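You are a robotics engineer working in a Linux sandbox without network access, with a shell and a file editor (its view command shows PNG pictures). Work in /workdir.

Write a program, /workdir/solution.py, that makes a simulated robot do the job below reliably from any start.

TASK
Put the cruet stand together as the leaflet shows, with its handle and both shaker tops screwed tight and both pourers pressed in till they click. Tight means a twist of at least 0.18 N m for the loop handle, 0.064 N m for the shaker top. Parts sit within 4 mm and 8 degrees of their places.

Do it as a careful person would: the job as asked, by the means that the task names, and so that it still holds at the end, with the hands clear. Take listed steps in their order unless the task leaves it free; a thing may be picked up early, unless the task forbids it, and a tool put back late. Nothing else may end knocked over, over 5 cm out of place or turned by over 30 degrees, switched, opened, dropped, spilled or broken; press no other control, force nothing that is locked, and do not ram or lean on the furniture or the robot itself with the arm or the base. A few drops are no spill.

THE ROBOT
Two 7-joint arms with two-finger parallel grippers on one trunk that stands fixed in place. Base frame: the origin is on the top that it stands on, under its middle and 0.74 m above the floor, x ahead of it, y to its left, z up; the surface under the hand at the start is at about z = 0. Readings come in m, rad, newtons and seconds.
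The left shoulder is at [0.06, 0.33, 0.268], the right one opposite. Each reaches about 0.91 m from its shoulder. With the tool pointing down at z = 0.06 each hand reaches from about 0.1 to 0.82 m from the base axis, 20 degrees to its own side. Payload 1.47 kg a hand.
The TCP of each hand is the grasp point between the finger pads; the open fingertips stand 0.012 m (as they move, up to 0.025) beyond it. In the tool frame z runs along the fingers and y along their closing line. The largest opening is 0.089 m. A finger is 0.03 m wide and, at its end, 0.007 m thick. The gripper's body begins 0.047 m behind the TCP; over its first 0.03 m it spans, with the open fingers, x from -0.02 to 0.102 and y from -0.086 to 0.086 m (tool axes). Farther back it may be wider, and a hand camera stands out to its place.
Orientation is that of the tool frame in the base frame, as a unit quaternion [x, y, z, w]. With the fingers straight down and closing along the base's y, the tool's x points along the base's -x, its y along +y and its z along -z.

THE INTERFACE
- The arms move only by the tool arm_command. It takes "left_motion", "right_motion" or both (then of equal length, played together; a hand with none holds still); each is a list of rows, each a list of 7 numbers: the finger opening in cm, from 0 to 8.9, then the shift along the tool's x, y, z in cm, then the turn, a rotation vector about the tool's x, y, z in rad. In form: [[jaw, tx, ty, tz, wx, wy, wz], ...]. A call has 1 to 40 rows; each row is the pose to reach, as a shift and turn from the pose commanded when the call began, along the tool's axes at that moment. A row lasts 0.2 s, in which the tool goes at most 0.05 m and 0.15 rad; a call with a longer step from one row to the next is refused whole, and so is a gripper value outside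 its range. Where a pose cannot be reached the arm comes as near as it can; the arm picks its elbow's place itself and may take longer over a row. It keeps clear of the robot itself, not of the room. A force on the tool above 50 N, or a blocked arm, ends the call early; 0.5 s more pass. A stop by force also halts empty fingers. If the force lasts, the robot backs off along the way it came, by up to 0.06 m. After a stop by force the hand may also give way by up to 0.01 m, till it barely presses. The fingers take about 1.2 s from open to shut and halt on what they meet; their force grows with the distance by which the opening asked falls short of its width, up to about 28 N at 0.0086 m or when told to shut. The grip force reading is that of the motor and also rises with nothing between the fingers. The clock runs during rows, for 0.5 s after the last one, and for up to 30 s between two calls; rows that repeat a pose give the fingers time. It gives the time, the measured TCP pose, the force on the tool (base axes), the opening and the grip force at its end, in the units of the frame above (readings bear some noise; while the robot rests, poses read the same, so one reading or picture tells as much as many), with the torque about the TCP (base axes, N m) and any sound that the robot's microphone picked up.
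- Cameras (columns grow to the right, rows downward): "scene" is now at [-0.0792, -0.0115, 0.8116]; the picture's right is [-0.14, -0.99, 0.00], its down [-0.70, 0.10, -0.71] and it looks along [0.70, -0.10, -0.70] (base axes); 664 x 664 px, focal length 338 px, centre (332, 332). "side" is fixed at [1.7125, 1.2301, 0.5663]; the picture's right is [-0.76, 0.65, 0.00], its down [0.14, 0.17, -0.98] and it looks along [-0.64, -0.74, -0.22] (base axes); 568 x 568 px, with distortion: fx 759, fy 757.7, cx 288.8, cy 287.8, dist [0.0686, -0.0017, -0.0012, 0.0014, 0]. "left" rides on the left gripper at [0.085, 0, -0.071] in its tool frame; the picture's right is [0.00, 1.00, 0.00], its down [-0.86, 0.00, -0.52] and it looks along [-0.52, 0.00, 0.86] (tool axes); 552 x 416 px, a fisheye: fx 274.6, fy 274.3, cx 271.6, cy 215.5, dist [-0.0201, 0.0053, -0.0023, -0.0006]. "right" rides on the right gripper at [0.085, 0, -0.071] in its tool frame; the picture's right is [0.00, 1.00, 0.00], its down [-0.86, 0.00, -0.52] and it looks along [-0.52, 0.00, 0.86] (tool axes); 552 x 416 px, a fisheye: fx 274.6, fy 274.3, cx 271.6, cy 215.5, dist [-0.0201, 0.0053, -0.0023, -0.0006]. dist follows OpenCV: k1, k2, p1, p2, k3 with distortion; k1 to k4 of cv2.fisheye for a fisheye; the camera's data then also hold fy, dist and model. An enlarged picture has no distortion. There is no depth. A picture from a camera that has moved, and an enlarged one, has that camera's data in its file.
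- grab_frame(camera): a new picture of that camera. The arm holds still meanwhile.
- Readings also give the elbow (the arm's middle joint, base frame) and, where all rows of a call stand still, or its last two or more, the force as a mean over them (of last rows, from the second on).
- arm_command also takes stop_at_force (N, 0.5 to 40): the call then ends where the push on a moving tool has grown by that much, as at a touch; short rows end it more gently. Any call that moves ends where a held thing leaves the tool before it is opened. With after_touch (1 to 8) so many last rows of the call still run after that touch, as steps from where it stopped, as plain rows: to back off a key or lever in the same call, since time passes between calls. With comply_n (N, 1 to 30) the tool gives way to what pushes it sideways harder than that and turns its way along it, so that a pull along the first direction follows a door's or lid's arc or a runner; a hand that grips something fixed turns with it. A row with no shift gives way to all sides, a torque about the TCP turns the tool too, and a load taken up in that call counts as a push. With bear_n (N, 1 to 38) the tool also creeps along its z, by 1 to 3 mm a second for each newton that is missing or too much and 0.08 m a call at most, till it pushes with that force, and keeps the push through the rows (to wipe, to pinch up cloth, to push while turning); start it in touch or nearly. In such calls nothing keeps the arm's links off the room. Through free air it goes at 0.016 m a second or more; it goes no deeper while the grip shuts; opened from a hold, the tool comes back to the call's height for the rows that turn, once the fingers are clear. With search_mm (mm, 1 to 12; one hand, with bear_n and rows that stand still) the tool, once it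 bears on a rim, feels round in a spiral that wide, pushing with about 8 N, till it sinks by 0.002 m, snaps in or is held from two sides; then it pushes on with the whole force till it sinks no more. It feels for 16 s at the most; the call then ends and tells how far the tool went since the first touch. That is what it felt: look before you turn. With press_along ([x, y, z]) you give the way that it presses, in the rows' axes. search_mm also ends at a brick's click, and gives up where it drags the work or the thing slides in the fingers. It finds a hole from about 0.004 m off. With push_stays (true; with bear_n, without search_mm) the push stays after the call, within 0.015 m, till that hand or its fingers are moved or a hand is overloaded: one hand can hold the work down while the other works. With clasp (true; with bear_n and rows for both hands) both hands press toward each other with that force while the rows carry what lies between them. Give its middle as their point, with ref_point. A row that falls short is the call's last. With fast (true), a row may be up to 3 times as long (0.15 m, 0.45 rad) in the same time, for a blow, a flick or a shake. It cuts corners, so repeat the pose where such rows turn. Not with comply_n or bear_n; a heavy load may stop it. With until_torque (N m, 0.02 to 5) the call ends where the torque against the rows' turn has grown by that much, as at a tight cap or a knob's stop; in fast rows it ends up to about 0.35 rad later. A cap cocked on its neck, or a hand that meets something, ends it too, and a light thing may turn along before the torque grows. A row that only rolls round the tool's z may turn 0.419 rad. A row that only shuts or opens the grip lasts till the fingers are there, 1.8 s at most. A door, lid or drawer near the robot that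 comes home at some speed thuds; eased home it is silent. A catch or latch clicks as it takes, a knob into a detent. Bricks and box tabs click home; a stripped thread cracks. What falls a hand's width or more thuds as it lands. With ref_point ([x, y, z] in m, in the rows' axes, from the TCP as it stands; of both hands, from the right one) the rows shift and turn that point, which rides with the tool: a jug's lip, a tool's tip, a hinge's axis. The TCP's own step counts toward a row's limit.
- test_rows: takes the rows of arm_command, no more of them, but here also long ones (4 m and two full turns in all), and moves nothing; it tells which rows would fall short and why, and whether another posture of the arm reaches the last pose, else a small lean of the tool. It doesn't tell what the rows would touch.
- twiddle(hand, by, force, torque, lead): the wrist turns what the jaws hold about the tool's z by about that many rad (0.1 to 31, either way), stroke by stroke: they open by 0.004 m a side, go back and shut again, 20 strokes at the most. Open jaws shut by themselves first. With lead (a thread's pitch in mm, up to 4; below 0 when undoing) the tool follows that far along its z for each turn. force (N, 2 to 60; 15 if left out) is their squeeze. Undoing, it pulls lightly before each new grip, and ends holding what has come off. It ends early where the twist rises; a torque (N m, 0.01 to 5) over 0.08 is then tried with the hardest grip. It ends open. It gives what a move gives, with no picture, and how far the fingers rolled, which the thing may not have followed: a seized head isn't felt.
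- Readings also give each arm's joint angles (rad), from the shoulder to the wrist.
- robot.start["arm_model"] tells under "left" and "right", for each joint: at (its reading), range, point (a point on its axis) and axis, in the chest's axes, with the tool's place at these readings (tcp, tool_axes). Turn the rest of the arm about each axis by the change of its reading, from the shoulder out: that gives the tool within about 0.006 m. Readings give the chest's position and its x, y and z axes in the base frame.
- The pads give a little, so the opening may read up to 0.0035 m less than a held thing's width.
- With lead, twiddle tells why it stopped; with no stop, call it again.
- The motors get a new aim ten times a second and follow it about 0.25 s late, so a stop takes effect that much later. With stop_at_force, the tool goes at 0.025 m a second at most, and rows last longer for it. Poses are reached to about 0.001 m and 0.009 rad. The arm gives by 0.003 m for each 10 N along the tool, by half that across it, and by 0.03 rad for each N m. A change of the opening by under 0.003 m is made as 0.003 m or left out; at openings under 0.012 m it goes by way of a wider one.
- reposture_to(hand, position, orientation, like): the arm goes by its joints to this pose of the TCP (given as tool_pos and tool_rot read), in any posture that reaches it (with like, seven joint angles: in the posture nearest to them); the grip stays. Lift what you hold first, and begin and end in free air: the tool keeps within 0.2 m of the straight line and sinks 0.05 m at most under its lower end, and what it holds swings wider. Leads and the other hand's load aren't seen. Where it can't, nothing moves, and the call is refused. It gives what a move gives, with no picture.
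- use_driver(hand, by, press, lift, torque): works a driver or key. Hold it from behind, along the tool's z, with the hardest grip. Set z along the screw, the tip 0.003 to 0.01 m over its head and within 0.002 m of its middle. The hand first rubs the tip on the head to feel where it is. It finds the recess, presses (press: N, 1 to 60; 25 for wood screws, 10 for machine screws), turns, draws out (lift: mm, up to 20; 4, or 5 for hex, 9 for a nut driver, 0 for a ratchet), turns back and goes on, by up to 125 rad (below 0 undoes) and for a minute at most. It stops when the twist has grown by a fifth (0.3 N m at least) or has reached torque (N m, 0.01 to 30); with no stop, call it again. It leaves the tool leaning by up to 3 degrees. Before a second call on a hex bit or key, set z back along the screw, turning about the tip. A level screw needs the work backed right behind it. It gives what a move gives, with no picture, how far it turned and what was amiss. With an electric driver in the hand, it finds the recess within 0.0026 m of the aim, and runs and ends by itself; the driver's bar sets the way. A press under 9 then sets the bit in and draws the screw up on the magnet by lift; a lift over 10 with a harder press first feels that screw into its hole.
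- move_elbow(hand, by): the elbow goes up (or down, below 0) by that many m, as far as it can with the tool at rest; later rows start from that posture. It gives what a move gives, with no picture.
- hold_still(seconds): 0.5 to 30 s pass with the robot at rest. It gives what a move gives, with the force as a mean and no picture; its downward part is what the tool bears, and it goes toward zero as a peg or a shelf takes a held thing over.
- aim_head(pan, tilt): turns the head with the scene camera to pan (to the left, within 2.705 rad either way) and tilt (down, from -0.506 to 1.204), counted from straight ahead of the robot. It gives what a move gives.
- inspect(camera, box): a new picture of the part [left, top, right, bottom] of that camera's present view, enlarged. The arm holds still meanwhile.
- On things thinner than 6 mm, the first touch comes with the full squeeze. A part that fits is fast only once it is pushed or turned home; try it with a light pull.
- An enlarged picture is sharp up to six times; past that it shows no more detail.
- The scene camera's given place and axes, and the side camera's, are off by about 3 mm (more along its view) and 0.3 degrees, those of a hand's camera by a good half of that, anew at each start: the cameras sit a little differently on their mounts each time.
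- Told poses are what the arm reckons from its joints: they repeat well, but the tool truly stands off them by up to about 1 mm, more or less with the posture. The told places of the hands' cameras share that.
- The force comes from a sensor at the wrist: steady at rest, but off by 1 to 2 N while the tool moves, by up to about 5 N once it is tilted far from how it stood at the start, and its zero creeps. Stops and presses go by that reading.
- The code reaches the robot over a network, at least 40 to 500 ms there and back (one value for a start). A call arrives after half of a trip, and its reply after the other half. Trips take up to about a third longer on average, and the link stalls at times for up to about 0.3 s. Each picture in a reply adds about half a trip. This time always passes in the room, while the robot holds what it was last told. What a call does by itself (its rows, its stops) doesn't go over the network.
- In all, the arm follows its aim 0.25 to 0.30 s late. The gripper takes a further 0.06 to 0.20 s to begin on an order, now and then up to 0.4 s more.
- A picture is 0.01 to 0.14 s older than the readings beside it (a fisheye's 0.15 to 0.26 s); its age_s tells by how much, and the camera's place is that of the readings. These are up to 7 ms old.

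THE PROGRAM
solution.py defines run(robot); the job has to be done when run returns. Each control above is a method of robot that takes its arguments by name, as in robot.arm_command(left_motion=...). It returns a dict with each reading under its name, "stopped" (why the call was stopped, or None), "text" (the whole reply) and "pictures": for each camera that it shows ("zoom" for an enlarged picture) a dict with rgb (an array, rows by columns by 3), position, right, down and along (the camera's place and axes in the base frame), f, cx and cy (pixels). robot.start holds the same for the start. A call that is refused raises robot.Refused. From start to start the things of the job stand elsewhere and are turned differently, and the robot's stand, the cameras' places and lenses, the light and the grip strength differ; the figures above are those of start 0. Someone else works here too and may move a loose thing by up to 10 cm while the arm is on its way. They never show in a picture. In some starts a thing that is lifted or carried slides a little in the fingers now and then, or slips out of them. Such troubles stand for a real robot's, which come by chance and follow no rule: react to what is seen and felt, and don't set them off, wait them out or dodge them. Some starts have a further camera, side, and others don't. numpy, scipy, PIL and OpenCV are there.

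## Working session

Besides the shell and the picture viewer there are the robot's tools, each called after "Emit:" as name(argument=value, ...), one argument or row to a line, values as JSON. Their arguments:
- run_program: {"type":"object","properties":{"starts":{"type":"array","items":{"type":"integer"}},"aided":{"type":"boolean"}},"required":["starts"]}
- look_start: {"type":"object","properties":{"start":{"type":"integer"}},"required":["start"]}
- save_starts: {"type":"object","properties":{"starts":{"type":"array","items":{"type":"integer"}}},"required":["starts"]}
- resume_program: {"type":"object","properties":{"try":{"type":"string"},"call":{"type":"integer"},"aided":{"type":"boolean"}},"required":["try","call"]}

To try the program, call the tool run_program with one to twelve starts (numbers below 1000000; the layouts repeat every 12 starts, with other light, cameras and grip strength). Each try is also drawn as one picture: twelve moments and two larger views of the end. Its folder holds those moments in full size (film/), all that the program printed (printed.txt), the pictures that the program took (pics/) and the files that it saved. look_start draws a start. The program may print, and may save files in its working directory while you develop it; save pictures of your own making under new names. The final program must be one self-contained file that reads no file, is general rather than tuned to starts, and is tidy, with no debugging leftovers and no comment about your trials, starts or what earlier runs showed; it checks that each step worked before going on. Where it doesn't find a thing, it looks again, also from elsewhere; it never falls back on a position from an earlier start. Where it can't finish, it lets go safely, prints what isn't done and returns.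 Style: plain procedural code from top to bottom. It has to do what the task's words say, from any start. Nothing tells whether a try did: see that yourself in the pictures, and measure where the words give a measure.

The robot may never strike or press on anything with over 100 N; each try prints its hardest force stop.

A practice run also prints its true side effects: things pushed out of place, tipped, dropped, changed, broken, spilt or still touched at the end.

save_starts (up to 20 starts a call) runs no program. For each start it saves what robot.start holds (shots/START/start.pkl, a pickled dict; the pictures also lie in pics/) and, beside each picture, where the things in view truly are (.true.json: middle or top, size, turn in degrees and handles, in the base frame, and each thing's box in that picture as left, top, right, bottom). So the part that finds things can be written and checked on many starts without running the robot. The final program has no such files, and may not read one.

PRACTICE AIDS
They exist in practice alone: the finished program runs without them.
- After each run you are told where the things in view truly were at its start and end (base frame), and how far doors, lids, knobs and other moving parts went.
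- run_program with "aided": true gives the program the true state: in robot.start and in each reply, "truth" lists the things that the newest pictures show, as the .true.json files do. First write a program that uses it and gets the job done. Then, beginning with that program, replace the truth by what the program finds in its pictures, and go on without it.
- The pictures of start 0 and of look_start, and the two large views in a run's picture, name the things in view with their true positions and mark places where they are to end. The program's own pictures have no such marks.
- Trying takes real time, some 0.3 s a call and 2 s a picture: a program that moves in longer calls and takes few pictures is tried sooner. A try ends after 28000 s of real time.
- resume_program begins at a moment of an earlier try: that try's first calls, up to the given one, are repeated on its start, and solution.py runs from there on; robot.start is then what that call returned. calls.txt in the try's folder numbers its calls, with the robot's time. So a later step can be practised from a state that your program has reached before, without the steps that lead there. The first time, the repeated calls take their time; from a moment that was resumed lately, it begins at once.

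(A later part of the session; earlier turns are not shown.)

```bash
cd /workdir; ls dev dev/p; wc dev/p/*; cat dev/build.sh dev/sub.py; cat dev/p/1_head* dev/p/2_arm*
```

```text
dev:
acc.py
build.sh
cal.pkl
cal.py
dv.py
geo.py
kin.py
leaf.pkl
lib0.py
lib1.py
log.sh
mkresume.py
mont.py
off.py
old
old2
p
sub.py
vis.py

dev/p:
1_head.py
2_arm.py
3_move.py
4_see.py
5_find.py
6_task.py
7_run.py
8_dev.py
9_resume.py
  131   773  5054 dev/p/1_head.py
  194  1149  8983 dev/p/2_arm.py
  178  1052  8649 dev/p/3_move.py
  202  1611 11425 dev/p/4_see.py
  197  1240  9328 dev/p/5_find.py
  478  2649 21323 dev/p/6_task.py
   40   171  1474 dev/p/7_run.py
   82   328  4663 dev/p/8_dev.py
   40    98 10140 dev/p/9_resume.py
 1542  9071 81039 total
cd /workdir; cat dev/p/1_head.py dev/p/2_arm.py dev/p/3_move.py dev/p/4_see.py dev/p/5_find.py dev/p/6_task.py dev/p/7_run.py > solution.py
for f in "$@"; do cat dev/p/$f.py >> solution.py; done; python3 -m py_compile solution.py
def sub(path,a,b):
    path=path if '/' in path else f'/workdir/dev/p/{path}.py'
    s=open(path).read(); assert s.count(a)==1,(path,a,s.count(a)); open(path,'w').write(s.replace(a,b))
"""Puts the cruet stand together in the leaflet's order.

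Lengths are in mm and angles in degrees, in the robot's base frame. A hand's pose
is [x, y, z, yaw, pitch]: with pitch > 0 the wrist leans toward the azimuth yaw,
and the hand's camera is on the far side of the fingers. A thing's pose is
[x, y, z, yaw, tilt] of the middle of its foot; its axis leans by tilt toward yaw.
"""
import cv2
import numpy as np
from scipy.spatial import cKDTree
from scipy.spatial.transform import Rotation

HANDS = ('left', 'right')
PARTS = ('dish', 'carrier', 'oil', 'vinegar', 'holder', 'salt', 'pepper', 'handle',
         'top 1', 'top 2', 'pourer 1', 'pourer 2')
SHAPE = {'oil': 'cruet', 'vinegar': 'cruet', 'salt': 'shaker', 'pepper': 'shaker'}
TRAY_FLOOR, DISH_FLOOR = 4.0, 6.0
TRAY_HALF = np.array([162.5, 132.5])

# Outlines of the round things, as (radius, height) from the foot up.
PROFILE = {
    'dish': [(82, 0), (82, 12)],
    'cruet': [(21, 0), (21, 68), (10.5, 96), (10.5, 110)],
    'shaker': [(16, 0), (16, 50), (12, 50), (12, 61)],
    'holder': [(14, 0), (14, 52), (11, 52), (11, 68)],
    'top': [(16, 0), (16, 13.5), (10, 17), (3, 18)],
    'pourer': [(6.8, 0), (7, 12), (12, 12), (12, 24), (4, 27), (2.3, 54)],
    'handle': [(8, 0), (8, 48)],
    'socket': [(11.5, 0), (11.5, 12)],
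}
# The carrier's rings, as (x, y, outer radius) from its sleeve.
RINGS = {'holder': (0, -51.2, 18), 'salt': (-47.2, -26.2, 20), 'pepper': (47.2, -26.2, 20),
         'oil': (-36.3, 29.9, 25), 'vinegar': (36.3, 29.9, 25)}

state = {}  # the robot, its last reply, and what each hand holds and was last told
things = {}  # name -> pose, as last seen
fitted = []  # the parts that sit on the dish


def shape(name):
    """The kind of body that a name such as 'salt' or 'top 2' stands for."""
    word = name.split()[0]
    return SHAPE.get(word, word)


def turn(yaw, tilt):
    """Rotation matrices: tilt about y, then yaw about z."""
    yaw, tilt = np.broadcast_arrays(np.radians(yaw), np.radians(tilt))
    c, s, up, out = np.cos(yaw), np.sin(yaw), np.cos(tilt), np.sin(tilt)
    return np.stack([c * up, -s, c * out, s * up, c, s * out, -out, 0 * c, up], -1).reshape(c.shape + (3, 3))


def tool_axes(pose):
    pose = np.asarray(pose, float)
    return turn(pose[..., 3], pose[..., 4] + 180)


def heading(yaw):
    a = np.radians(yaw)
    return np.stack([np.cos(a), np.sin(a), 0 * a], -1)


def wrap(angle, period=360):
    return (angle + period / 2) % period - period / 2


def raised(pose, by):
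    return np.asarray(pose, float) + [0, 0, by, 0, 0]


def line(a, b, step):
    """Points from a to b, both included, no farther apart than step."""
    a, b = np.asarray(a, float), np.asarray(b, float)
    return np.linspace(a, b, int(np.ceil(np.linalg.norm(b - a) / step)) + 1)


def grid(*ranges):
    """Every mix of these values, as rows."""
    return np.stack(np.meshgrid(*ranges, indexing='ij'), -1).reshape(-1, len(ranges)).astype(float)


def circle(radius, z, x=0.0, y=0.0, step=4.0):
    count = max(6, int(2 * np.pi * radius / step))
    return heading(np.arange(count) * 360 / count) * radius + [x, y, z]


def frame(half, z):
    """The corners of a rectangle, with the first one once more at the end."""
    return np.array([[x * half[0], y * half[1], z] for x, y in ((-1, -1), (1, -1), (1, 1), (-1, 1), (-1, -1))], float)


def skin(name):
    """Points on a thing's surface, in its own frame."""
    kind = shape(name)
    outline = PROFILE.get(kind, [])
    parts = [circle(r, z) for a, b in zip(outline, outline[1:]) for r, z in line(a, b, 6)]
    if kind == 'dish':
        parts += [circle(5, z) for z in range(10, 89, 6)]
    if kind == 'carrier':
        parts += [circle(12, z) for z in range(2, 69, 6)]
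        parts += [circle(r, z, x, y) for x, y, r in RINGS.values() for z in (0, 33)]
    if kind == 'handle':
        parts += [circle(r, x)[:, ::-1] + [0, 0, 71.5] for r, x in ((24.5, 0), (21, -4), (21, 4))]
    if kind == 'tray':
        rims = frame(TRAY_HALF, 18), frame(TRAY_HALF - 5, 18)
        parts += [line(a, b, 4) for corners in rims for a, b in zip(corners, corners[1:])]
    if kind == 'leaflet':
        parts += [line((97, y, 0), (-53, y, 265), 12) for y in range(-210, 211, 12)]
    return np.vstack(parts)


def placed(points, pose):
    return points @ turn(pose[3], pose[4]).T + pose[:3]


def obstacles(*but):
    clouds = [placed(skin(n), p) for n, p in things.items() if n not in but]
    return np.vstack([np.zeros((1, 3)), state['cloth'], *clouds])


def floor(places):
    """The height of what lies flat at these places: the table, a tray or the dish."""
    places = np.asarray(places, float)[..., :2]
    height = np.zeros(places.shape[:-1])
    for name, pose in things.items():
        local = (places - pose[:2]) @ turn(pose[3], 0)[:2, :2]
        if shape(name) == 'tray':
            height = np.where((np.abs(local) < TRAY_HALF).all(-1), TRAY_FLOOR, height)
        if name == 'dish':
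            height = np.where(np.linalg.norm(local, axis=-1) < 80, DISH_FLOOR, height)
    return height


# ---------------------------------------------------------------- arms

def call(control, **args):
    reply = getattr(state['robot'], control)(**args)
    if 'left_tool_pos' in reply:
        state['reply'] = reply
    state['snapped'] |= 'heard: snap' in reply['text']
    return reply


def reading(hand, what):
    return np.array(state['reply'][f'{hand}_{what}'], float)


def measured(hand):
    """The TCP's place and the tool's axes as they read now."""
    return reading(hand, 'tool_pos') * 1000, Rotation.from_quat(reading(hand, 'tool_rot')).as_matrix()


def width(hand):
    return reading(hand, 'gripper_width') * 1000


def camera_axes(picture):
    return np.array([picture[axis] for axis in ('right', 'down', 'along')]).T


def shoulder(hand):
    return state['model'][hand]['points'][0]


def middle_yaw(hand, place):
    """The yaw at which the last joint is in the middle of its range."""
    d = np.asarray(place, float)[..., :2] - shoulder(hand)[:2]
    return np.degrees(np.arctan2(d[..., 1], d[..., 0])) + (180 if hand == 'left' else -180)


def within_wrist(hand, poses):
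    """The same poses, with their yaw counted as the wrist can take it."""
    poses = np.array(poses, float)
    middle = middle_yaw(hand, poses)
    poses[..., 3] = middle + wrap(poses[..., 3] - middle)
    return poses


def actual(hand):
    """The hand's pose as it reads now."""
    place, axes = measured(hand)
    yaw = np.degrees(np.arctan2(-axes[0, 1], axes[1, 1]))
    near = state['pose'][hand][3]
    pitch = np.degrees(np.arctan2(axes[2, 0], -axes[2, 2]))
    return np.array([*place, near + wrap(yaw - near), pitch])


def begin(robot):
    things.clear()
    fitted.clear()
    state.update(robot=robot, reply=robot.start, model={}, lens={}, pose={}, aim={}, jaw={}, held={},
                 turned=dict.fromkeys(PARTS, 0.0), failed=[], cloth=np.zeros((0, 3)), snapped=False)
    chest = np.array(robot.start['chest position']) * 1000
    chest_axes = np.array(robot.start['chest axes']).T
    for hand in HANDS:
        arm = robot.start['arm_model'][hand]
        axes = np.array(arm['axis']) @ chest_axes.T
        state['model'][hand] = dict(
            at=np.array(arm['at']), limits=np.array(arm['range']).T,
            points=np.array(arm['point']) * 1000 @ chest_axes.T + chest,
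            axes=axes / np.linalg.norm(axes, axis=1, keepdims=True),
            tcp=chest_axes @ arm['tcp'] * 1000 + chest,
            tool=Rotation.from_matrix(chest_axes @ np.array(arm['tool_axes']).T).as_matrix())
        roll = np.degrees(reading(hand, 'joint angles')[6]) * (1 if hand == 'left' else -1)
        state['pose'][hand] = np.array([0, 0, 0, middle_yaw(hand, measured(hand)[0]) + roll, 0])
        state['pose'][hand] = actual(hand)
        state['aim'][hand] = tcp, tool = measured(hand)
        state['jaw'][hand] = min(89.0, width(hand))
        state['held'][hand] = None
        picture = robot.start['pictures'][hand]
        state['lens'][hand] = dict(
            eye=(1000 * np.array(picture['position']) - tcp) @ tool, axes=tool.T @ camera_axes(picture), f=picture['f'],
            centre=np.array([picture['cx'], picture['cy']]), size=np.array(picture['rgb'].shape[1::-1]), error=np.zeros(3))


def forward(hand, joints):
    """For rows of joint angles: the TCP, the tool's axes, and each joint's point and axis."""
    arm = state['model'][hand]
    spin, shift = np.tile(np.eye(3), (len(joints), 1, 1)), np.zeros((len(joints), 3))
    points, axes = [], []
    for j, angle in enumerate((joints - arm['at']).T[..., None, None]):
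        points.append(spin @ arm['points'][j] + shift)
        axes.append(spin @ arm['axes'][j])
        skew = np.cross(np.eye(3), arm['axes'][j])
        spin = spin @ (np.eye(3) + np.sin(angle) * skew + (1 - np.cos(angle)) * skew @ skew)
        shift = points[j] - spin @ arm['points'][j]
    return spin @ arm['tcp'] + shift, spin @ arm['tool'], np.stack(points, 1), np.stack(axes, 1)


def follow(hand, joints, poses, rounds):
    """The joint angles that take the arm on to these poses by the least motion, and how far it falls short."""
    low, high = state['model'][hand]['limits']
    wanted = tool_axes(poses)
    for left in range(rounds, -1, -1):
        tcp, tool, points, axes = forward(hand, joints)
        miss = np.hstack([poses[:, :3] - tcp, 300 * Rotation.from_matrix(wanted @ tool.transpose(0, 2, 1)).as_rotvec()])
        if left:
            gain = np.concatenate([np.cross(axes, tcp[:, None] - points), 300 * axes], 2)
            step = (gain @ np.linalg.solve(gain.transpose(0, 2, 1) @ gain + 100 * np.eye(6), miss[..., None]))[..., 0]
            step /= np.maximum(1, np.abs(step).max(1, keepdims=True) / 0.4)
            joints = np.clip(joints + step, low + 0.1, high - 0.1)
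    return joints, np.linalg.norm(miss, axis=1)


def postures(hand, poses):
    """Elbow-up joint angles for these poses, and whether each pose is reached with room to spare."""
    poses = np.atleast_2d(poses)
    side = 1 if hand == 'left' else -1
    middle = middle_yaw(hand, poses)
    joints = np.tile([0, 0.1, 0, 1.8, 0, 1.2, 0], (len(poses), 1))
    joints[:, 0] = -side * np.radians(wrap(middle - 180))
    joints[:, 6] = side * np.radians(np.clip(poses[:, 3] - middle, -150, 150))
    for share in (0, 0.35, 0.7):
        joints, _ = follow(hand, joints, poses * [1, 1, 1, 1, share], 3)
    joints, short = follow(hand, joints, poses, 6)
    return joints, (short < 0.5) & (joints[:, 3] > 0.85) & (np.abs(joints[:, 6]) < 2.7) & (joints[:, 5] > 0.2)


def arm_room(hand, joints):
    """The gap between the arm and the leaflet. The upper arm bulges to the inner side, next to the shoulder."""
    if 'leaflet' not in things:
        return np.full(len(joints), 100.0)
    _, _, points, axes = forward(hand, joints)
    upper = axes[:, 2] * np.sign(((points[:, 3] - points[:, 1]) * axes[:, 2]).sum(1, keepdims=True))
    facing = heading(np.degrees(joints[:, 0]) * (-1 if hand == 'left' else 1))
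    inward = np.cross(facing, [0, 0, 1 if hand == 'left' else -1])
    balls = [points[:, 1] + a * upper + b * inward for a, b in
             ((55, 0), (55, 55), (85, 55), (115, 55), (85, 0), (115, 0), (150, 30), (190, 0), (240, 0))]
    balls += list(np.linspace(points[:, 3], points[:, 5], 8))
    return cKDTree(placed(skin('leaflet'), things['leaflet'])).query(np.array(balls))[0].min(0) - 68


def hand_boxes(opening):
    """Boxes round the gripper, as rows of x, |y| and height over the TCP, each from and to."""
    o = opening / 2
    t = 55 - np.sqrt(55 ** 2 - (o - 8.5) ** 2)
    return np.array([
        (-15, 15, o, o + 8, t - 24.5, t - 16), (-16, 16, o, o + 15, t - 16, t + 14),
        (-13, 13, 0, o + 27, t + 14, t + 25), (-13, 13, 0, 0.8 * o + 43, t + 25, 40),
        (-13, 13, 0, 0.67 * o + 57, 40, 78), (-28, 30, 0, 52, 47, 80), (-38, 38, 0, 52, 80, 150),
        (-56, -33, 0, 17, 81, 118), (72, 107, 0, 25, 64, 100), (37, 92, 0, 20, 88, 130),
        (-45, 45, 0, 45, 150, 290)])


def hand_skin(boxes, step):
    """Points in and on these boxes of the gripper, in the tool's frame."""
    half = np.vstack([grid(*[line([a], [b], step)[:, 0] for a, b in box.reshape(3, 2)]) for box in boxes])
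    return np.vstack([half * [1, 1, -1], half * [1, -1, -1]])


def load(hand):
    """Points on what the hand holds, in the tool's frame."""
    held = state['held'][hand]
    return skin(held['name']) @ held['axes'].T + held['foot'] if held else np.zeros((0, 3))


def room(poses, opening, points):
    """The gap between the gripper at each pose and the nearest of the points, or the floor under its body."""
    poses = np.atleast_2d(poses)
    boxes = hand_boxes(opening)
    gaps = []
    for pose in poses:
        axes = tool_axes(pose)
        local = (points - pose[:3]) @ axes * [1, 1, -1]
        local[:, 1] = np.abs(local[:, 1])
        local = local[(np.abs(local - [25, 0, 130]) < [125, 130, 200]).all(1)][:, None]
        outside = np.maximum(np.maximum(boxes[:, 0::2] - local, local - boxes[:, 1::2]), 0)
        low = pose[2] + np.minimum(boxes[5:, 0] * axes[2, 0], boxes[5:, 1] * axes[2, 0]) - boxes[5:, 4] * axes[2, 2]
        gaps.append(min(np.sqrt((outside ** 2).sum(-1).min(initial=40 ** 2)), low.min() - TRAY_FLOOR))
    return np.array(gaps)


def merit(hand, poses, opening, points, lift=112):
    """The least gap on the way straight down to each pose; -100 where the arm does not reach or has failed before."""
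    poses = np.atleast_2d(poses)
    gaps = np.full(len(poses), 40.0)
    for height in (0, max(lift - 14, 30)):
        joints, good = postures(hand, raised(poses, height))
        gaps = np.minimum(gaps, np.where(good, arm_room(hand, joints), -100))
    for failed in state['failed']:
        gaps[np.abs(poses - failed)[:, [0, 1, 3, 4]].max(1) < 25] = -100
    for height in np.arange(0, lift + 1, 14):
        good = gaps > 0
        gaps[good] = np.minimum(gaps[good], room(raised(poses[good], height), opening, points))
    return gaps
```

```bash
cd /workdir; cat dev/p/3_move* dev/p/4_see*
```

```text
# ---------------------------------------------------------------- moves

def send(hand, poses, **options):
    """Plays the poses as one call, and keeps track of the pose that the arm has been told."""
    poses = np.atleast_2d(poses)
    place, axes = state['aim'][hand]
    turns = Rotation.from_matrix(axes.T @ tool_axes(poses)).as_rotvec()
    rows = np.hstack([np.full((len(poses), 1), state['jaw'][hand] / 10), (poses[:, :3] - place) @ axes / 10, turns])
    stopped = call('arm_command', **{f'{hand}_motion': rows.tolist()}, **options)['stopped']
    state['pose'][hand] = poses[-1]
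    state['aim'][hand] = poses[-1, :3], tool_axes(poses[-1])
    if stopped:
        state['pose'][hand] = poses[len(poses) // 2]
        state['pose'][hand] = actual(hand)
        state['aim'][hand] = measured(hand)
    if state['held'][hand] and state['jaw'][hand] == 0 and width(hand) < 1:
        raise RuntimeError(f'the {state["held"][hand]["name"]} has slipped out of the fingers')
    return stopped


def move(hand, goal, step=35, swing=8, **options):
    """Goes to the goal, or along a list of them, by at most step mm and swing degrees a row.

    Returns why it stopped, if it did.
    """
    corners = np.vstack([state['pose'][hand], goal])
    spans = np.diff(corners, axis=0)
    rows = np.maximum(np.linalg.norm(spans[:, :3], axis=1) / step, np.linalg.norm(spans[:, 3:], axis=1) / swing)
    rows = np.cumsum(np.append(0, rows + 1e-9))
    ticks = np.linspace(0, rows[-1], int(np.ceil(rows[-1])) + 1)[1:]
    poses = np.column_stack([np.interp(ticks, rows, column) for column in corners.T])
    while len(poses):
        count = min(39, 1 + np.argmax(np.append(np.abs(poses[1:, 3] - state['pose'][hand][3]) > 185, True)))
        stopped = send(hand, np.vstack([poses[:count], poses[count - 1]]), **options)
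        if stopped:
            return stopped
        poses = poses[count:]
    return None


def glide(hand, goal, step=35, swing=8):
    """A move through free air. Where the hand ends tells how far off the told pose has crept."""
    stopped = move(hand, goal, step, swing)
    place, axes = measured(hand)
    aim_place, aim_axes = state['aim'][hand]
    off = np.linalg.norm(place - aim_place)
    share = 1 if off > 1.5 else 0.3
    twist = Rotation.from_matrix(axes @ aim_axes.T).as_rotvec()
    state['aim'][hand] = aim_place + share * (place - aim_place), Rotation.from_rotvec(share * twist).as_matrix() @ aim_axes
    if stopped or off > 25:
        state['pose'][hand] = actual(hand)
        raise RuntimeError(f'the {hand} hand did not get where it should: {stopped or "it fell short"}')
    if off > 1.5:
        move(hand, state['pose'][hand])


def set_jaws(hand, opening):
    """Opens or shuts the fingers; returns the opening that they reach."""
    state['jaw'][hand] = opening
    call('arm_command', **{f'{hand}_motion': [[opening / 10, 0, 0, 0, 0, 0, 0]] * 2})
    return width(hand)


def push(hand, force, rest):
    """Presses till the force on the tool reads about that much more than at rest."""
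    for _ in range(5):
        lack = force - (reading(hand, 'ft_force') - rest)
        if abs(lack[2]) < 1.2 and np.abs(lack[:2]).max() < 2:
            break
        move(hand, state['pose'][hand] - [*np.clip(lack * [0.25, 0.25, 0.65], -9, 9), 0, 0], step=4)


def routes(hand, start, goal):
    """Level ways from start to goal: straight or bent, with the hand turning early, late or all along."""
    t = np.linspace(0, 1, 48)[:, None]
    early, late = np.minimum(2 * t, 1), np.maximum(2 * t - 1, 0)
    across = np.cross([0, 0, 1], goal[:3] - start[:3])[:2] / max(np.linalg.norm(goal[:2] - start[:2]), 1)
    half = (start[:2] + goal[:2]) / 2
    hub = (shoulder(hand) - 480 * heading(middle_yaw(hand, half)))[:2]
    ways = []
    for bend in [half + side * across for side in (0, 50, -50, 110, -110)] + [hub]:
        for share in (t, early, late, np.clip(3 * t - 1, 0, 1)):
            way = start + share * (goal - start)
            way[:, :2] = start[:2] + early * (bend - start[:2]) + late * (goal[:2] - bend)
            ways.append(way)
            if not state['held'][hand] or start[4] * goal[4] < -100:
                ways.append(np.hstack([way[:, :4], start[4] * np.maximum(1 - 3 * t, 0) + goal[4] * np.maximum(3 * t - 2, 0)]))
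    return np.array(ways)


def clear_heights(hand, ways):
    """How high the hand has to be along each way, for itself and its load to pass over everything."""
    held = state['held'][hand]
    other = HANDS[hand == 'left']
    points = np.vstack([obstacles(held and held['name']), placed(circle(60, 500), [*state['pose'][other][:3], 0, 0])])
    corner, cell = np.array([-200, -1100]), 4
    heights = np.full((350, 550), DISH_FLOOR, np.float32)
    np.maximum.at(heights, tuple(((points[:, :2] - corner) // cell).astype(int).T), points[:, 2])
    heights = cv2.dilate(heights, cv2.getStructuringElement(cv2.MORPH_ELLIPSE, (7, 7)))
    body = np.vstack([hand_skin(hand_boxes(max(state['jaw'][hand], width(hand))), 20), load(hand)[::3]])
    needs = []
    for way in ways:
        swept = body @ tool_axes(way).transpose(0, 2, 1)
        cells = np.clip((swept[..., :2] + way[:, None, :2] - corner) // cell, 0, np.array(heights.shape) - 1).astype(int)
        needs.append((heights[cells[..., 0], cells[..., 1]] - swept[..., 2]).max(1) + 18)
    return np.array(needs)


def plan_way(hand, goal):
    """The lowest way to the goal that clears everything, and by how much the arm fails on it."""
    start = state['pose'][hand]
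    ways = routes(hand, start, goal)
    needs = clear_heights(hand, ways)
    lengths = np.linalg.norm(np.diff(ways[..., :2], axis=1), axis=2).sum(1)
    count = ways.shape[1]
    if not state['held'][hand]:
        needs[:, count // 4:-count // 4] = np.maximum(needs[:, count // 4:-count // 4], np.minimum(170, lengths[:, None]))
    needs[:, 0], needs[:, -1] = np.maximum(needs[:, 0], start[2]), np.maximum(needs[:, -1], goal[2])
    ramps = np.maximum(np.abs(np.arange(count)[:, None] - np.arange(count)) - 1, 0) * 12
    needs = (needs[:, None] - ramps).max(2)
    ways[..., 2] = np.minimum(np.maximum.accumulate(needs, 1), np.maximum.accumulate(needs[:, ::-1], 1)[:, ::-1])
    ways = np.concatenate([np.linspace(start, ways[:, 0], 4, axis=1), ways, np.linspace(ways[:, -1], goal, 4, axis=1)], 1)
    joints = [np.tile(reading(hand, 'joint angles'), (len(ways), 1))]
    faults = np.zeros(len(ways))
    for poses in ways.transpose(1, 0, 2):
        angles, short = follow(hand, joints[-1], poses, 2)
        faults = np.max([faults, short - 2, 50 * (np.abs(angles - joints[-1]).max(1) - 0.6)], 0)
        joints.append(angles)
    joints = np.array(joints)
    gaps = arm_room(hand, joints.reshape(-1, 7)).reshape(joints.shape[:2])
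    faults = np.maximum(faults, np.minimum(gaps[0], 0) - gaps.min(0))
    strain = 60 * np.maximum(0.9 - joints[..., 3].min(0), 0) + 3 * np.maximum(12 - gaps.min(0), 0)
    strain += 60 * np.maximum(np.abs(joints[-1, :, 2]) - 0.4, 0) + 100 * np.maximum(0.3 - joints[..., 5].min(0), 0)
    best = np.argmin(ways[..., 2].mean(1) + lengths / 10 + strain + 50 * faults)
    return ways[best], faults[best]


def straighten(hand):
    """Lifts the empty hand and sets an elbow that has wandered upright again."""
    pose = raised(state['pose'][hand], max(0, 260 - state['pose'][hand][2]))
    joints, good = postures(hand, pose)
    if good[0] and abs(joints[0, 2] - reading(hand, 'joint angles')[2]) > 0.3:
        glide(hand, pose)
        call('reposture_to', hand=hand, position=(pose[:3] / 1000).tolist(),
             orientation=Rotation.from_matrix(tool_axes(pose)).as_quat().tolist(), like=joints[0].tolist())
        state['aim'][hand] = pose[:3], tool_axes(pose)


def travel(hand, goal):
    """Takes the hand over everything to the goal."""
    goal = np.asarray(goal, float)
    if np.abs(goal - state['pose'][hand]).max() < 12:
        return glide(hand, goal)
    if not state['held'][hand]:
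        straighten(hand)
    way, fault = plan_way(hand, goal)
    if fault > 6:
        state['failed'].append(goal)
        raise RuntimeError(f'the {hand} hand has no way to where it should go')
    glide(hand, way, 25 if state['held'][hand] else 45)


def station(hand, y):
    """A pose high over the table, from which the hand's camera looks down on it."""
    side = 1 if hand == 'left' else -1
    return np.array([470, y * side, 340, 180 * side, 15.0])


def park(hand):
    if np.abs(state['pose'][hand] - station(hand, 480)).max() > 5:
        travel(hand, station(hand, 480))


def use(hand):
    """Gets the other hand out of the way."""
    park(HANDS[hand == 'left'])


# ---------------------------------------------------------------- outlines and how well a picture shows them

def rim(radius, z, front, back=None, x=0.0, y=0.0):
    """A round edge. It shows where the face `front` is turned to the eye, and the face `back` away from it.

    A face is given by its normal: 0 outward, 90 up, 180 inward. An edge is a set of rows, each with a point,
    the edge's direction, an offset across the line of sight, and two normals that must face the eye.
    """
    out = circle(radius, 0, step=2 + radius / 10) / radius
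    normals = [out * np.cos(a) + [0, 0, np.sin(a)] for a in np.radians([front, front if back is None else back + 180])]
    return np.hstack([out * radius + [x, y, z], np.cross([0, 0, 1], out), 0 * out[:, :1], *normals])


def ridge(a, b, normal=(0, 0, 1), offset=0.0, step=3):
    """A straight edge from a to b."""
    points, along = line(a, b, step), np.subtract(b, a) / np.linalg.norm(np.subtract(b, a))
    return np.array([[*p, *along, offset, *normal, *normal] for p in (points[1:] + points[:-1]) / 2])


def ridges(corners, step=3):
    return np.vstack([ridge(a, b, step=step) for a, b in zip(corners, corners[1:])])


def flanks(radius, a, b):
    """The two outlines of a round bar from a to b; a and b may be plain heights on the axis."""
    a, b = [p if np.ndim(p) else (0, 0, p) for p in (a, b)]
    return np.vstack([ridge(a, b, (0, 0, 0), side * radius) for side in (1, -1)])


LOOP = heading(np.arange(-150, 151, 10))[:, ::-1] * 20.5 + [0, 0, 71.5]
EDGES = {
    'dish': [rim(82.6, 12, 90), rim(79.6, 12, 90), rim(77.7, 6, 180)],
    'carrier': [ridges(frame((8.9, 8.9), 66.4), 2), ridges(frame((4.5, 4.5), 66.4), 2)] + [
        rim(r - inward, z, face, None, x, y) for x, y, r in RINGS.values()
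        for inward, z, face in ((0, 33, 90), (2.4, 33, 90), (0, 24.8, 0), (2.3, 24.8, 180))],
    'handle': [flanks(4, a, b) for a, b in zip(LOOP, LOOP[1:])] + [flanks(7.9, 18, 46)],
    'cruet': [flanks(21, 2, 66), rim(20.5, 0, 0), rim(21, 22.3, 0), rim(21.2, 60.5, 0), rim(20.8, 68.7, 180, 90),
              rim(14.9, 76.3, 90), rim(10.5, 96, 90), rim(10.5, 110, 90), flanks(10.4, 97, 109), flanks(7, 97, 109)],
    'shaker': [flanks(16.1, 2, 48), rim(15.2, 0, 0), rim(16.1, 12.6, 0), rim(16.1, 49.8, 0), rim(16.1, 49.6, 90, 0),
               rim(14.1, 47.4, 90), rim(12, 50.2, 90), rim(12.1, 60.2, 90), flanks(12, 51, 60)],
    'holder': [flanks(13.9, 0, 52), rim(13.8, 0, 0), rim(14, 52, 0), rim(14, 52, 90, 0), rim(13.8, 0, -90, 0)],
    'top': [flanks(16, 0, 13), rim(16, 0, 0), rim(16, 13.5, 0), rim(16, 13.5, 70, 0), rim(16, 0, -90, 0), rim(13, 0, -90)],
    'pourer': [flanks(6.7, 0, 11), flanks(11.9, 12, 23), flanks(3.2, 28, 37), flanks(2.7, 37, 45), flanks(2.1, 45, 54),
               rim(6.3, 0, 0), rim(6.3, 0, -90, 0), rim(11.8, 12, 0), rim(11.8, 12, -90, 0), rim(11.8, 23.4, 0),
               rim(11.8, 23.4, 75, 0)],
    'socket': [rim(11.5, 12, 90), rim(7.5, 12, 90), rim(11.5, 0, 0)],
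    'tray': [ridges(frame(TRAY_HALF, 18), 12)],
    'leaflet': [ridges([(97, -210, 0), (97, 210, 0), (-53, 210, 265), (-53, -210, 265), (97, -210, 0)], 12),
                ridges([(60, -210, 0), (-96, -210, 0), (-96, 210, 0), (60, 210, 0)], 12)],
}
# Where the coloured things show their colour, and that colour as logarithms of red/green, green/blue and brightness.
PAINT = {
    'cruet': [rim(21, 30, 0), rim(21, 42, 0), rim(9, 74, 90)], 'shaker': [rim(16, 20, 0), rim(16, 27, 0)],
    'holder': [rim(14, 6, 0), rim(14, 16, 0), rim(14, 26, 0)], 'top': [rim(8, 17, 90), rim(8, 0, -90), rim(16, 7, 0)],
    'pourer': [rim(12, 18, 0), rim(7, 6, 0), rim(9, 25, 90)], 'socket': [rim(9.5, 12, 90)],
    'tray': [ridges(frame(TRAY_HALF - 20, 4), 40)], 'cloth': [ridge((-1, 0, 20), (1, 0, 20))],
}
COLOUR = {'oil': (0.17, 1, 4.55), 'vinegar': (0.72, 0, 4.2), 'salt': (0.02, 0.1, 4.9), 'pepper': (0.12, 0.25, 3.6),
          'holder': (-0.4, -0.05, 3.9), 'top': (0.03, 0.09, 4.7), 'pourer': (0.03, 0.08, 3.9),
          'tray': (-0.24, 0.22, 4.5), 'socket': (-0.3, 0.21, 4.3)}


def edges(name):
    """A thing's edges. Once the carrier sits on the dish, the dish is known by both."""
    model = np.vstack(EDGES[shape(name)])
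    if name == 'dish' and fitted:
        model = np.vstack([model, edges('carrier') + DISH_FLOOR * np.eye(13)[2]])
    return model


def project(view, points):
    """Columns and rows of the points in the picture."""
    seen = (points - view['eye']) @ view['axes']
    depth = np.maximum(seen[..., 2], 1)
    return view['f'] * seen[..., 0] / depth + view['cx'], view['f'] * seen[..., 1] / depth + view['cy']


def prepare(picture):
    """A picture with its camera in mm, and its edges as thin lines that carry their doubled direction."""
    tone = cv2.GaussianBlur(np.sqrt(picture['rgb'].astype(np.float32) + 8), (0, 0), 1.0)
    gx, gy = cv2.Sobel(tone, -1, 1, 0), cv2.Sobel(tone, -1, 0, 1)
    strength = gx ** 2 + gy ** 2
    channel = strength.argmax(2)[..., None]
    dx, dy = [(1000 * np.take_along_axis(g, channel, 2)[..., 0]).astype(np.int16) for g in (gx, gy)]
    thin = cv2.Canny(dx, dy, 0, 0, L2gradient=True) > 0
    strength = strength.sum(2)
    weight = thin / (strength + 25 * np.percentile(strength, 30) + 0.5)
    lines = np.dstack([(gx ** 2 - gy ** 2).sum(2), 2 * (gx * gy).sum(2)]) * weight[..., None]
    return dict(rgb=cv2.GaussianBlur(picture['rgb'], (0, 0), 1.0), lines={0: lines.astype(np.float32)},
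                eye=1000 * np.array(picture['position']), axes=camera_axes(picture),
                f=picture['f'], cx=picture['cx'], cy=picture['cy'])


def photo(hand, place, size):
    """An enlarged picture from the hand's camera of what lies within size of the place."""
    lens = state['lens'][hand]
    tcp, tool = measured(hand)
    ray = ((place - tcp) @ tool - lens['eye']) @ lens['axes']
    aside = np.linalg.norm(ray[:2]) + 1e-6
    half = min(lens['size'].min() // 2, int(lens['f'] * np.arctan(size / np.linalg.norm(ray))))
    centre = np.clip(lens['centre'] + lens['f'] * np.arctan2(aside, ray[2]) * ray[:2] / aside, half, lens['size'] - half)
    box = [int(edge) for edge in (*(centre - half), *(centre + half))]
    view = prepare(call('inspect', camera=hand, box=box)['pictures']['zoom'])
    view['eye'] += tool @ lens['error']
    return view


def sample(image, columns, rows):
    return cv2.remap(image, columns.astype(np.float32), rows.astype(np.float32), cv2.INTER_LINEAR)


def outline(view, model, poses):
    """For each pose and edge point: its column and row, its doubled direction, and how much it shows."""
    spin = turn(poses[:, 3], poses[:, 4])
    to_camera = (view['axes'].T @ spin).astype(np.float32)
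    point, along, front, back = [
        np.moveaxis((to_camera.reshape(-1, 3) @ model[:, i:i + 3].T.astype(np.float32)).reshape(len(poses), 3, -1), 1, 0)
        for i in (0, 3, 7, 10)]
    ray = point + ((poses[:, :3] - view['eye']) @ view['axes']).T[..., None].astype(np.float32)
    shows = ((ray * front).sum(0) <= 0) & ((ray * back).sum(0) <= 0)
    radius = model[:, 6].astype(np.float32)
    if radius.any():
        near = ray - along * (ray * along).sum(0)
        apart = np.maximum((near ** 2).sum(0), 1)
        shows &= apart > radius ** 2
        ray += (np.cross(along, near, axis=0) * np.sqrt(np.abs(apart - radius ** 2)) - near * radius) * (radius / apart)
    x, y = ray[:2] / np.maximum(ray[2], 1)
    dx, dy = along[0] - x * along[2], along[1] - y * along[2]
    length = np.sqrt(dx ** 2 + dy ** 2) + 1e-6
    columns, rows = view['f'] * x + view['cx'], view['f'] * y + view['cy']
    shows &= (np.minimum(columns, rows) > 0) & (columns < view['rgb'].shape[1] - 1) & (rows < view['rgb'].shape[0] - 1)
    return columns, rows, np.stack([dy ** 2 - dx ** 2, -2 * dx * dy], -1) / length[..., None] ** 2, shows * length


def match(views, model, poses, slack):
    """For each pose, the share of the outline that the pictures show to within about slack mm."""
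    found, total, shown = np.zeros((3, len(poses)))
    middles = poses[:, :3] + turn(poses[:, 3], poses[:, 4]) @ model[:, :3].mean(0)
    reach = np.ptp(model[:, :3], axis=0).max() / 2
    for view in views:
        distance = np.linalg.norm(middles - view['eye'], axis=1)
        half = np.array(view['rgb'].shape[1::-1])[:, None] / 2
        inside = np.flatnonzero((np.abs(project(view, middles) - half) < half + reach * view['f'] / distance).all(0))
        if not len(inside):
            continue
        blur = 1.4 ** max(0, round(np.log(slack * view['f'] / distance[inside].mean()) / np.log(1.4)))
        if blur not in view['lines']:
            view['lines'][blur] = cv2.GaussianBlur(view['lines'][0], (0, 0), blur) * 2.5 * blur
        for part in np.array_split(inside, 1 + len(inside) * len(model) // 50000):
            columns, rows, direction, weight = outline(view, model, poses[part])
            fit = np.minimum(np.einsum('nmi,nmi->nm', sample(view['lines'][blur], columns, rows), direction), 1)
            found[part] += (fit * weight).sum(1) / distance[part] ** 4
            total[part] += weight.sum(1) / distance[part] ** 4
            shown[part] += weight.sum(1)
    return found / (total + 1e-20) * np.minimum(1, shown / (0.35 * len(model)))


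def colours(views, name, poses):
    """The mean colour that the pictures show where the thing would show its own."""
    found, total = np.zeros((len(poses), 3)), np.full((len(poses), 1), 1e-3)
    paint = np.vstack(PAINT[shape(name)])
    spin = turn(poses[:, 3], poses[:, 4]).transpose(0, 2, 1)
    for view in views:
        ray = view['eye'] - poses[:, None, :3] - paint[:, :3] @ spin
        columns, rows, _, shows = outline(view, paint, poses)
        weight = (shows > 0) * ((ray * (paint[:, 7:10] @ spin)).sum(-1) / (ray ** 2).sum(-1) * 400) ** 2
        found += (np.log(sample(view['rgb'], columns, rows) + 8.0) * weight[..., None]).sum(1)
        total += weight.sum(1, keepdims=True)
    return found / total @ np.array([[1, 0, 1 / 3], [-1, 1, 1 / 3], [0, -1, 1 / 3]])


def nearest(view, points):
    """A picture of how far from the eye the body with these points is; infinite where it is not."""
    depths = (points - view['eye']) @ view['axes'][:, 2]
    spots = np.column_stack([*np.clip(project(view, points), -999, 9999), depths])[depths > 20]
    picture = np.full(view['rgb'].shape[:2], 1e6, np.float32)
    for column, row, depth in spots[np.argsort(-spots[:, 2])]:
        cv2.circle(picture, (int(column), int(row)), int(4 * view['f'] / depth + 0.5), depth, -1)
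    return picture


def in_sight(view, model, pose, cover):
    """The edges at this pose that the body with the points `cover` does not hide."""
    columns, rows, _, _ = outline(view, model, pose[None])
    depths = (placed(model[:, :3], pose) - view['eye']) @ view['axes'][:, 2]
    shown = sample(nearest(view, cover), columns, rows)[0] > depths - 5
    return model[shown] if shown.mean() > 0.15 else model


def climb(rate, pose, moves, size, least=0.05):
    """The pose near this one that rates best. It tries mixes of the moves, in ever smaller sizes."""
    mixes = grid(*[[0, -1, 1]] * len(moves)) @ np.array(moves, float)
    for _ in range(60):
        rates = rate(pose + size * mixes, max(size, 0.35))
        pose = pose + size * mixes[np.argmax(rates)]
        if np.argmax(rates) == 0:
            size /= 2
            if size < least:
                break
    return pose, rates.max()
```

```bash
cd /workdir; cat dev/p/5_find*
```

```text
# ---------------------------------------------------------------- finding things

# The ways in which a thing can rest, as (height of its foot, tilt); the usual way comes first.
RESTS = {'cruet': [(0, 0), (21, 90)], 'shaker': [(0, 0), (16, 90)], 'holder': [(0, 0), (14, 90)],
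         'top': [(0, 0), (18, 180), (16, 90)], 'pourer': [(12, 90), (0, 0)], 'handle': [(0, 0), (8, 93)]}
MIDDLE = {'cruet': 40, 'shaker': 28, 'holder': 28, 'handle': 48, 'top': 9, 'pourer': 18}
# The things to look for. The plainest come first, and then no longer mislead the search for the others.
SOUGHT = ('tray 1', 'tray 2', 'dish', 'carrier', 'oil', 'vinegar', 'pepper', 'salt', 'socket 1', 'socket 2',
          'handle', 'top 1', 'top 2', 'holder', 'pourer 1', 'pourer 2')


def middle(name, poses):
    poses = np.asarray(poses)
    return poses[..., :3] + MIDDLE.get(shape(name), 10) * turn(poses[..., 3], poses[..., 4])[..., 2]


def is_round(name, tilt):
    """Whether the thing looks the same at any yaw."""
    turns = shape(name) in ('carrier', 'handle', 'tray', 'leaflet') or name == 'dish' and fitted
    return not turns and not 5 < tilt < 175


def rating(views, name, poses, slack):
    """How well the pictures show the thing at each pose, by its outline and its colour."""
    rates = match(views, edges(name), poses, slack)
    if name.split()[0] in COLOUR:
        gap = np.linalg.norm((colours(views, name, poses) - COLOUR[name.split()[0]]) / [0.15, 0.3, 0.5], axis=1)
        rates -= 0.12 * np.clip(gap - 1.2, 0, 3)
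    return rates


def refine(views, name, model, pose, size, slack):
    """The best pose near this one, resting in the same way, and how well its outline shows."""
    moves = [[1, 0, 0, 0, 0], [0, 1, 0, 0, 0]]
    if not is_round(name, pose[4]):
        by = 0.4 if shape(name) in ('tray', 'leaflet') else 1.5
        moves.append([*np.cross(middle(name, pose) - pose[:3], [0, 0, np.radians(by)]), by, 0])
    if shape(name) == 'pourer' and pose[4] > 5:
        moves.append([0, 0, MIDDLE['pourer'] * np.radians(3), 0, 3])
    return climb(lambda poses, step: match(views, model, poses, max(step, slack)), pose, moves, size, slack / 4)


def scan(views, name, poses, step):
    """The best pose near any of these, which lie about step apart, and its rating."""
    model = edges(name)
    for thin, keep in ((len(model) // 24 | 1, max(3000, len(poses) // 30)), (len(model) // 70 | 1, 1500)):
        poses = poses[np.argsort(-match(views, model[::thin], poses, step * 0.6))[:keep]]
    rates = rating(views, name, poses, step * 0.6)
    found = []
    for _ in range(5):
        best = poses[np.argmax(rates)]
        found.append(refine(views, name, model, best, step / 2, step / 4)[0])
        rates[(np.linalg.norm(poses[:, :3] - best[:3], axis=1) < 2.5 * step) & (np.abs(wrap(poses[:, 3] - best[3])) < 25)] = -1
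    rates = rating(views, name, np.array(found), step / 4)
    return found[np.argmax(rates)], rates.max()


def search(views, name):
    """Searches the whole table for the thing, in each way that it can rest."""
    step = {'tray': 12, 'dish': 6, 'carrier': 5}.get(shape(name), 4)
    places = grid(np.arange(340, 770, step), np.arange(-680, 720, step), [0], [0], [0])
    if shape(name) not in ('tray', 'dish'):
        places[:, 2] = floor(places)
    found = []
    for height, tilt in RESTS.get(shape(name), [(0, 0)]):
        yaws = np.arange(0, 180, 4) if shape(name) == 'tray' else np.arange(0, 360, 12)
        poses = grid([0], [0], [height], [0] if is_round(name, tilt) else yaws, [tilt])
        poses[:, :2] -= middle(name, poses)[:, :2]
        pose, rate = scan(views, name, (places[:, None] + poses).reshape(-1, 5), step)
        found.append((pose, rate - 0.05 * len(found)))
        if rate > 0.5 and shape(name) != 'top':
            break
    return max(found, key=lambda item: item[1])


def note(name, pose):
    """Notes where a thing is. It takes along what sits on it."""
    old = things.get(name, pose)
    by = pose[3] - old[3]
    for part in things.keys() & PARTS:
        offset = things[part][:3] - old[:3]
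        if offset[2] > 3 and np.linalg.norm(offset[:2]) < (75 if name == 'dish' else 8):
            things[part] = np.array([*placed(offset, [*pose[:3], by, 0]), things[part][3] + by, things[part][4]])
    things[name] = pose


def blank(views, points):
    """Wipes out the edges near these points, which a thing that has been found accounts for."""
    for view in views:
        free = nearest(view, points) > 1e5
        if not free.all():
            view['lines'] = {0: view['lines'][0] * free[..., None]}


def find_cloth(views):
    """Points over a heap of red cloth, which is taken to rise steeply from its edge."""
    xs, ys = np.arange(250, 800, 6), np.arange(-800, 1000, 6)
    places = grid(xs, ys, [0], [0], [0])
    colour = colours(views, 'cloth', places)
    red = ((colour[:, 0] > 0.4) & (colour[:, 1] < 0.35)).reshape(len(xs), len(ys)).astype(np.uint8)
    red = cv2.morphologyEx(red, cv2.MORPH_OPEN, cv2.getStructuringElement(cv2.MORPH_ELLIPSE, (15, 15)))
    places[:, 2] = np.minimum(7 * cv2.distanceTransform(red, cv2.DIST_L2, 3).ravel(), 140)
    return places[places[:, 2] > 0, :3]


def find_leaflet():
    """The leaflet stands next to the arms; the head's camera looks down on it."""
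    call('aim_head', pan=0, tilt=1.2)
    rows, columns = state['robot'].start['pictures']['scene']['rgb'].shape[:2]
    box = [columns // 5, rows // 5, columns * 4 // 5, rows * 4 // 5]
    view = prepare(call('inspect', camera='scene', box=box)['pictures']['zoom'])
    poses = grid(np.arange(100, 320, 8), np.arange(-400, 400, 8), [0], np.arange(-20, 21, 2), [0])
    pose, rate = scan([view], 'leaflet', poses, 8)
    if rate > 0.3:
        things['leaflet'] = pose


def account_for(views, name, pose):
    note(name, pose)
    for part in [name] + fitted * (name == 'dish'):
        if shape(part) != 'tray':
            blank(views, placed(skin(part), things[part]))


def identify(views):
    """Checks in these pictures that each thing is where it was, and searches for the others. Returns the missing parts."""
    state['cloth'] = find_cloth(views)
    if len(state['cloth']):
        blank(views, state['cloth'] * [1, 1, 0])
    unknown, missing = [], []
    for name in SOUGHT:
        if name not in fitted:
            pose, rate = refine(views, name, edges(name), things[name], 2, 1) if name in things else (None, 0)
            account_for(views, name, pose) if rate > 0.4 else unknown.append(name)
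    for name in unknown:
        pose, rate = search(views, name)
        account_for(views, name, pose) if rate > 0.3 else missing.append(name)
    return [name for name in missing if name in PARTS]


def survey():
    """Looks down on the table with both hands. What is not found is looked for again from elsewhere."""
    if 'leaflet' not in things:
        find_leaflet()
    for shift in ([0, 0, 0, 0, 0], [50, 40, -30, 0, 0], [-30, -40, 0, 0, 10]):
        views = []
        for hand in HANDS:
            use(hand)
            for y in (100, 290, 480):
                travel(hand, station(hand, y) + shift)
                for x, aside in grid([455, 620], [-120, 120]):
                    views.append(photo(hand, np.array([x, state['pose'][hand][1] + aside, 0]), 135))
        missing = identify(views)
        if not missing:
            return
    raise RuntimeError(f'the {missing[0]} is nowhere to be seen')


def locate(view, name, cover):
    """The pose of a thing in a close picture, near where it was, and its rating."""
    pose = things[name]
    model = in_sight(view, edges(name), pose, cover)
    shifts = np.arange(-8, 9, 2)
    poses = pose + grid(shifts, shifts, [0], [0] if is_round(name, pose[4]) else np.arange(-12, 13, 3), [0])
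    return refine([view], name, model, poses[np.argmax(match([view], model, poses, 1.2))], 1, 0.4)


def look(hand, name):
    """Finds a thing exactly, in a close picture of where it should be. Returns the picture."""
    view = photo(hand, middle(name, things[name]), 110 if name in ('dish', 'carrier') else 68)
    tcp, tool = measured(hand)
    held = state['held'][hand]
    fingers = np.vstack([hand_skin(hand_boxes(width(hand) + 4)[:2], 6), load(hand)]) @ tool.T + tcp
    others = obstacles(name, held and held['name'], name == 'dish' and 'carrier')
    pose, rate = locate(view, name, np.vstack([others, fingers]))
    if rate < 0.3:
        raise RuntimeError(f'the {name} is not where it should be')
    note(name, pose)
    return view


def calibrate(hand):
    """Looks at the dish from three sides. The part of its place that turns with the hand is the camera's error."""
    use(hand)
    terms, places = [], []
    for yaw in middle_yaw(hand, things['dish']) + np.array([-110, 0, 110]):
        travel(hand, [*things['dish'][:2], 150, yaw, 0])
        views = [look(hand, 'dish')]
        places += list(climb(lambda poses, step: match(views, edges('dish'), poses, step), things['dish'], np.eye(5)[:3], 2)[0][:3])
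        terms += list(np.hstack([np.eye(3)[:, :2], -measured(hand)[1]]))
    fit = np.linalg.lstsq(terms, places, rcond=None)[0]
    if np.abs(terms @ fit - places).max() > 1.5:
        raise RuntimeError('the dish has moved between the pictures')
    state['lens'][hand]['error'] += fit[2:]
    things['dish'][:2] = fit[:2]
```

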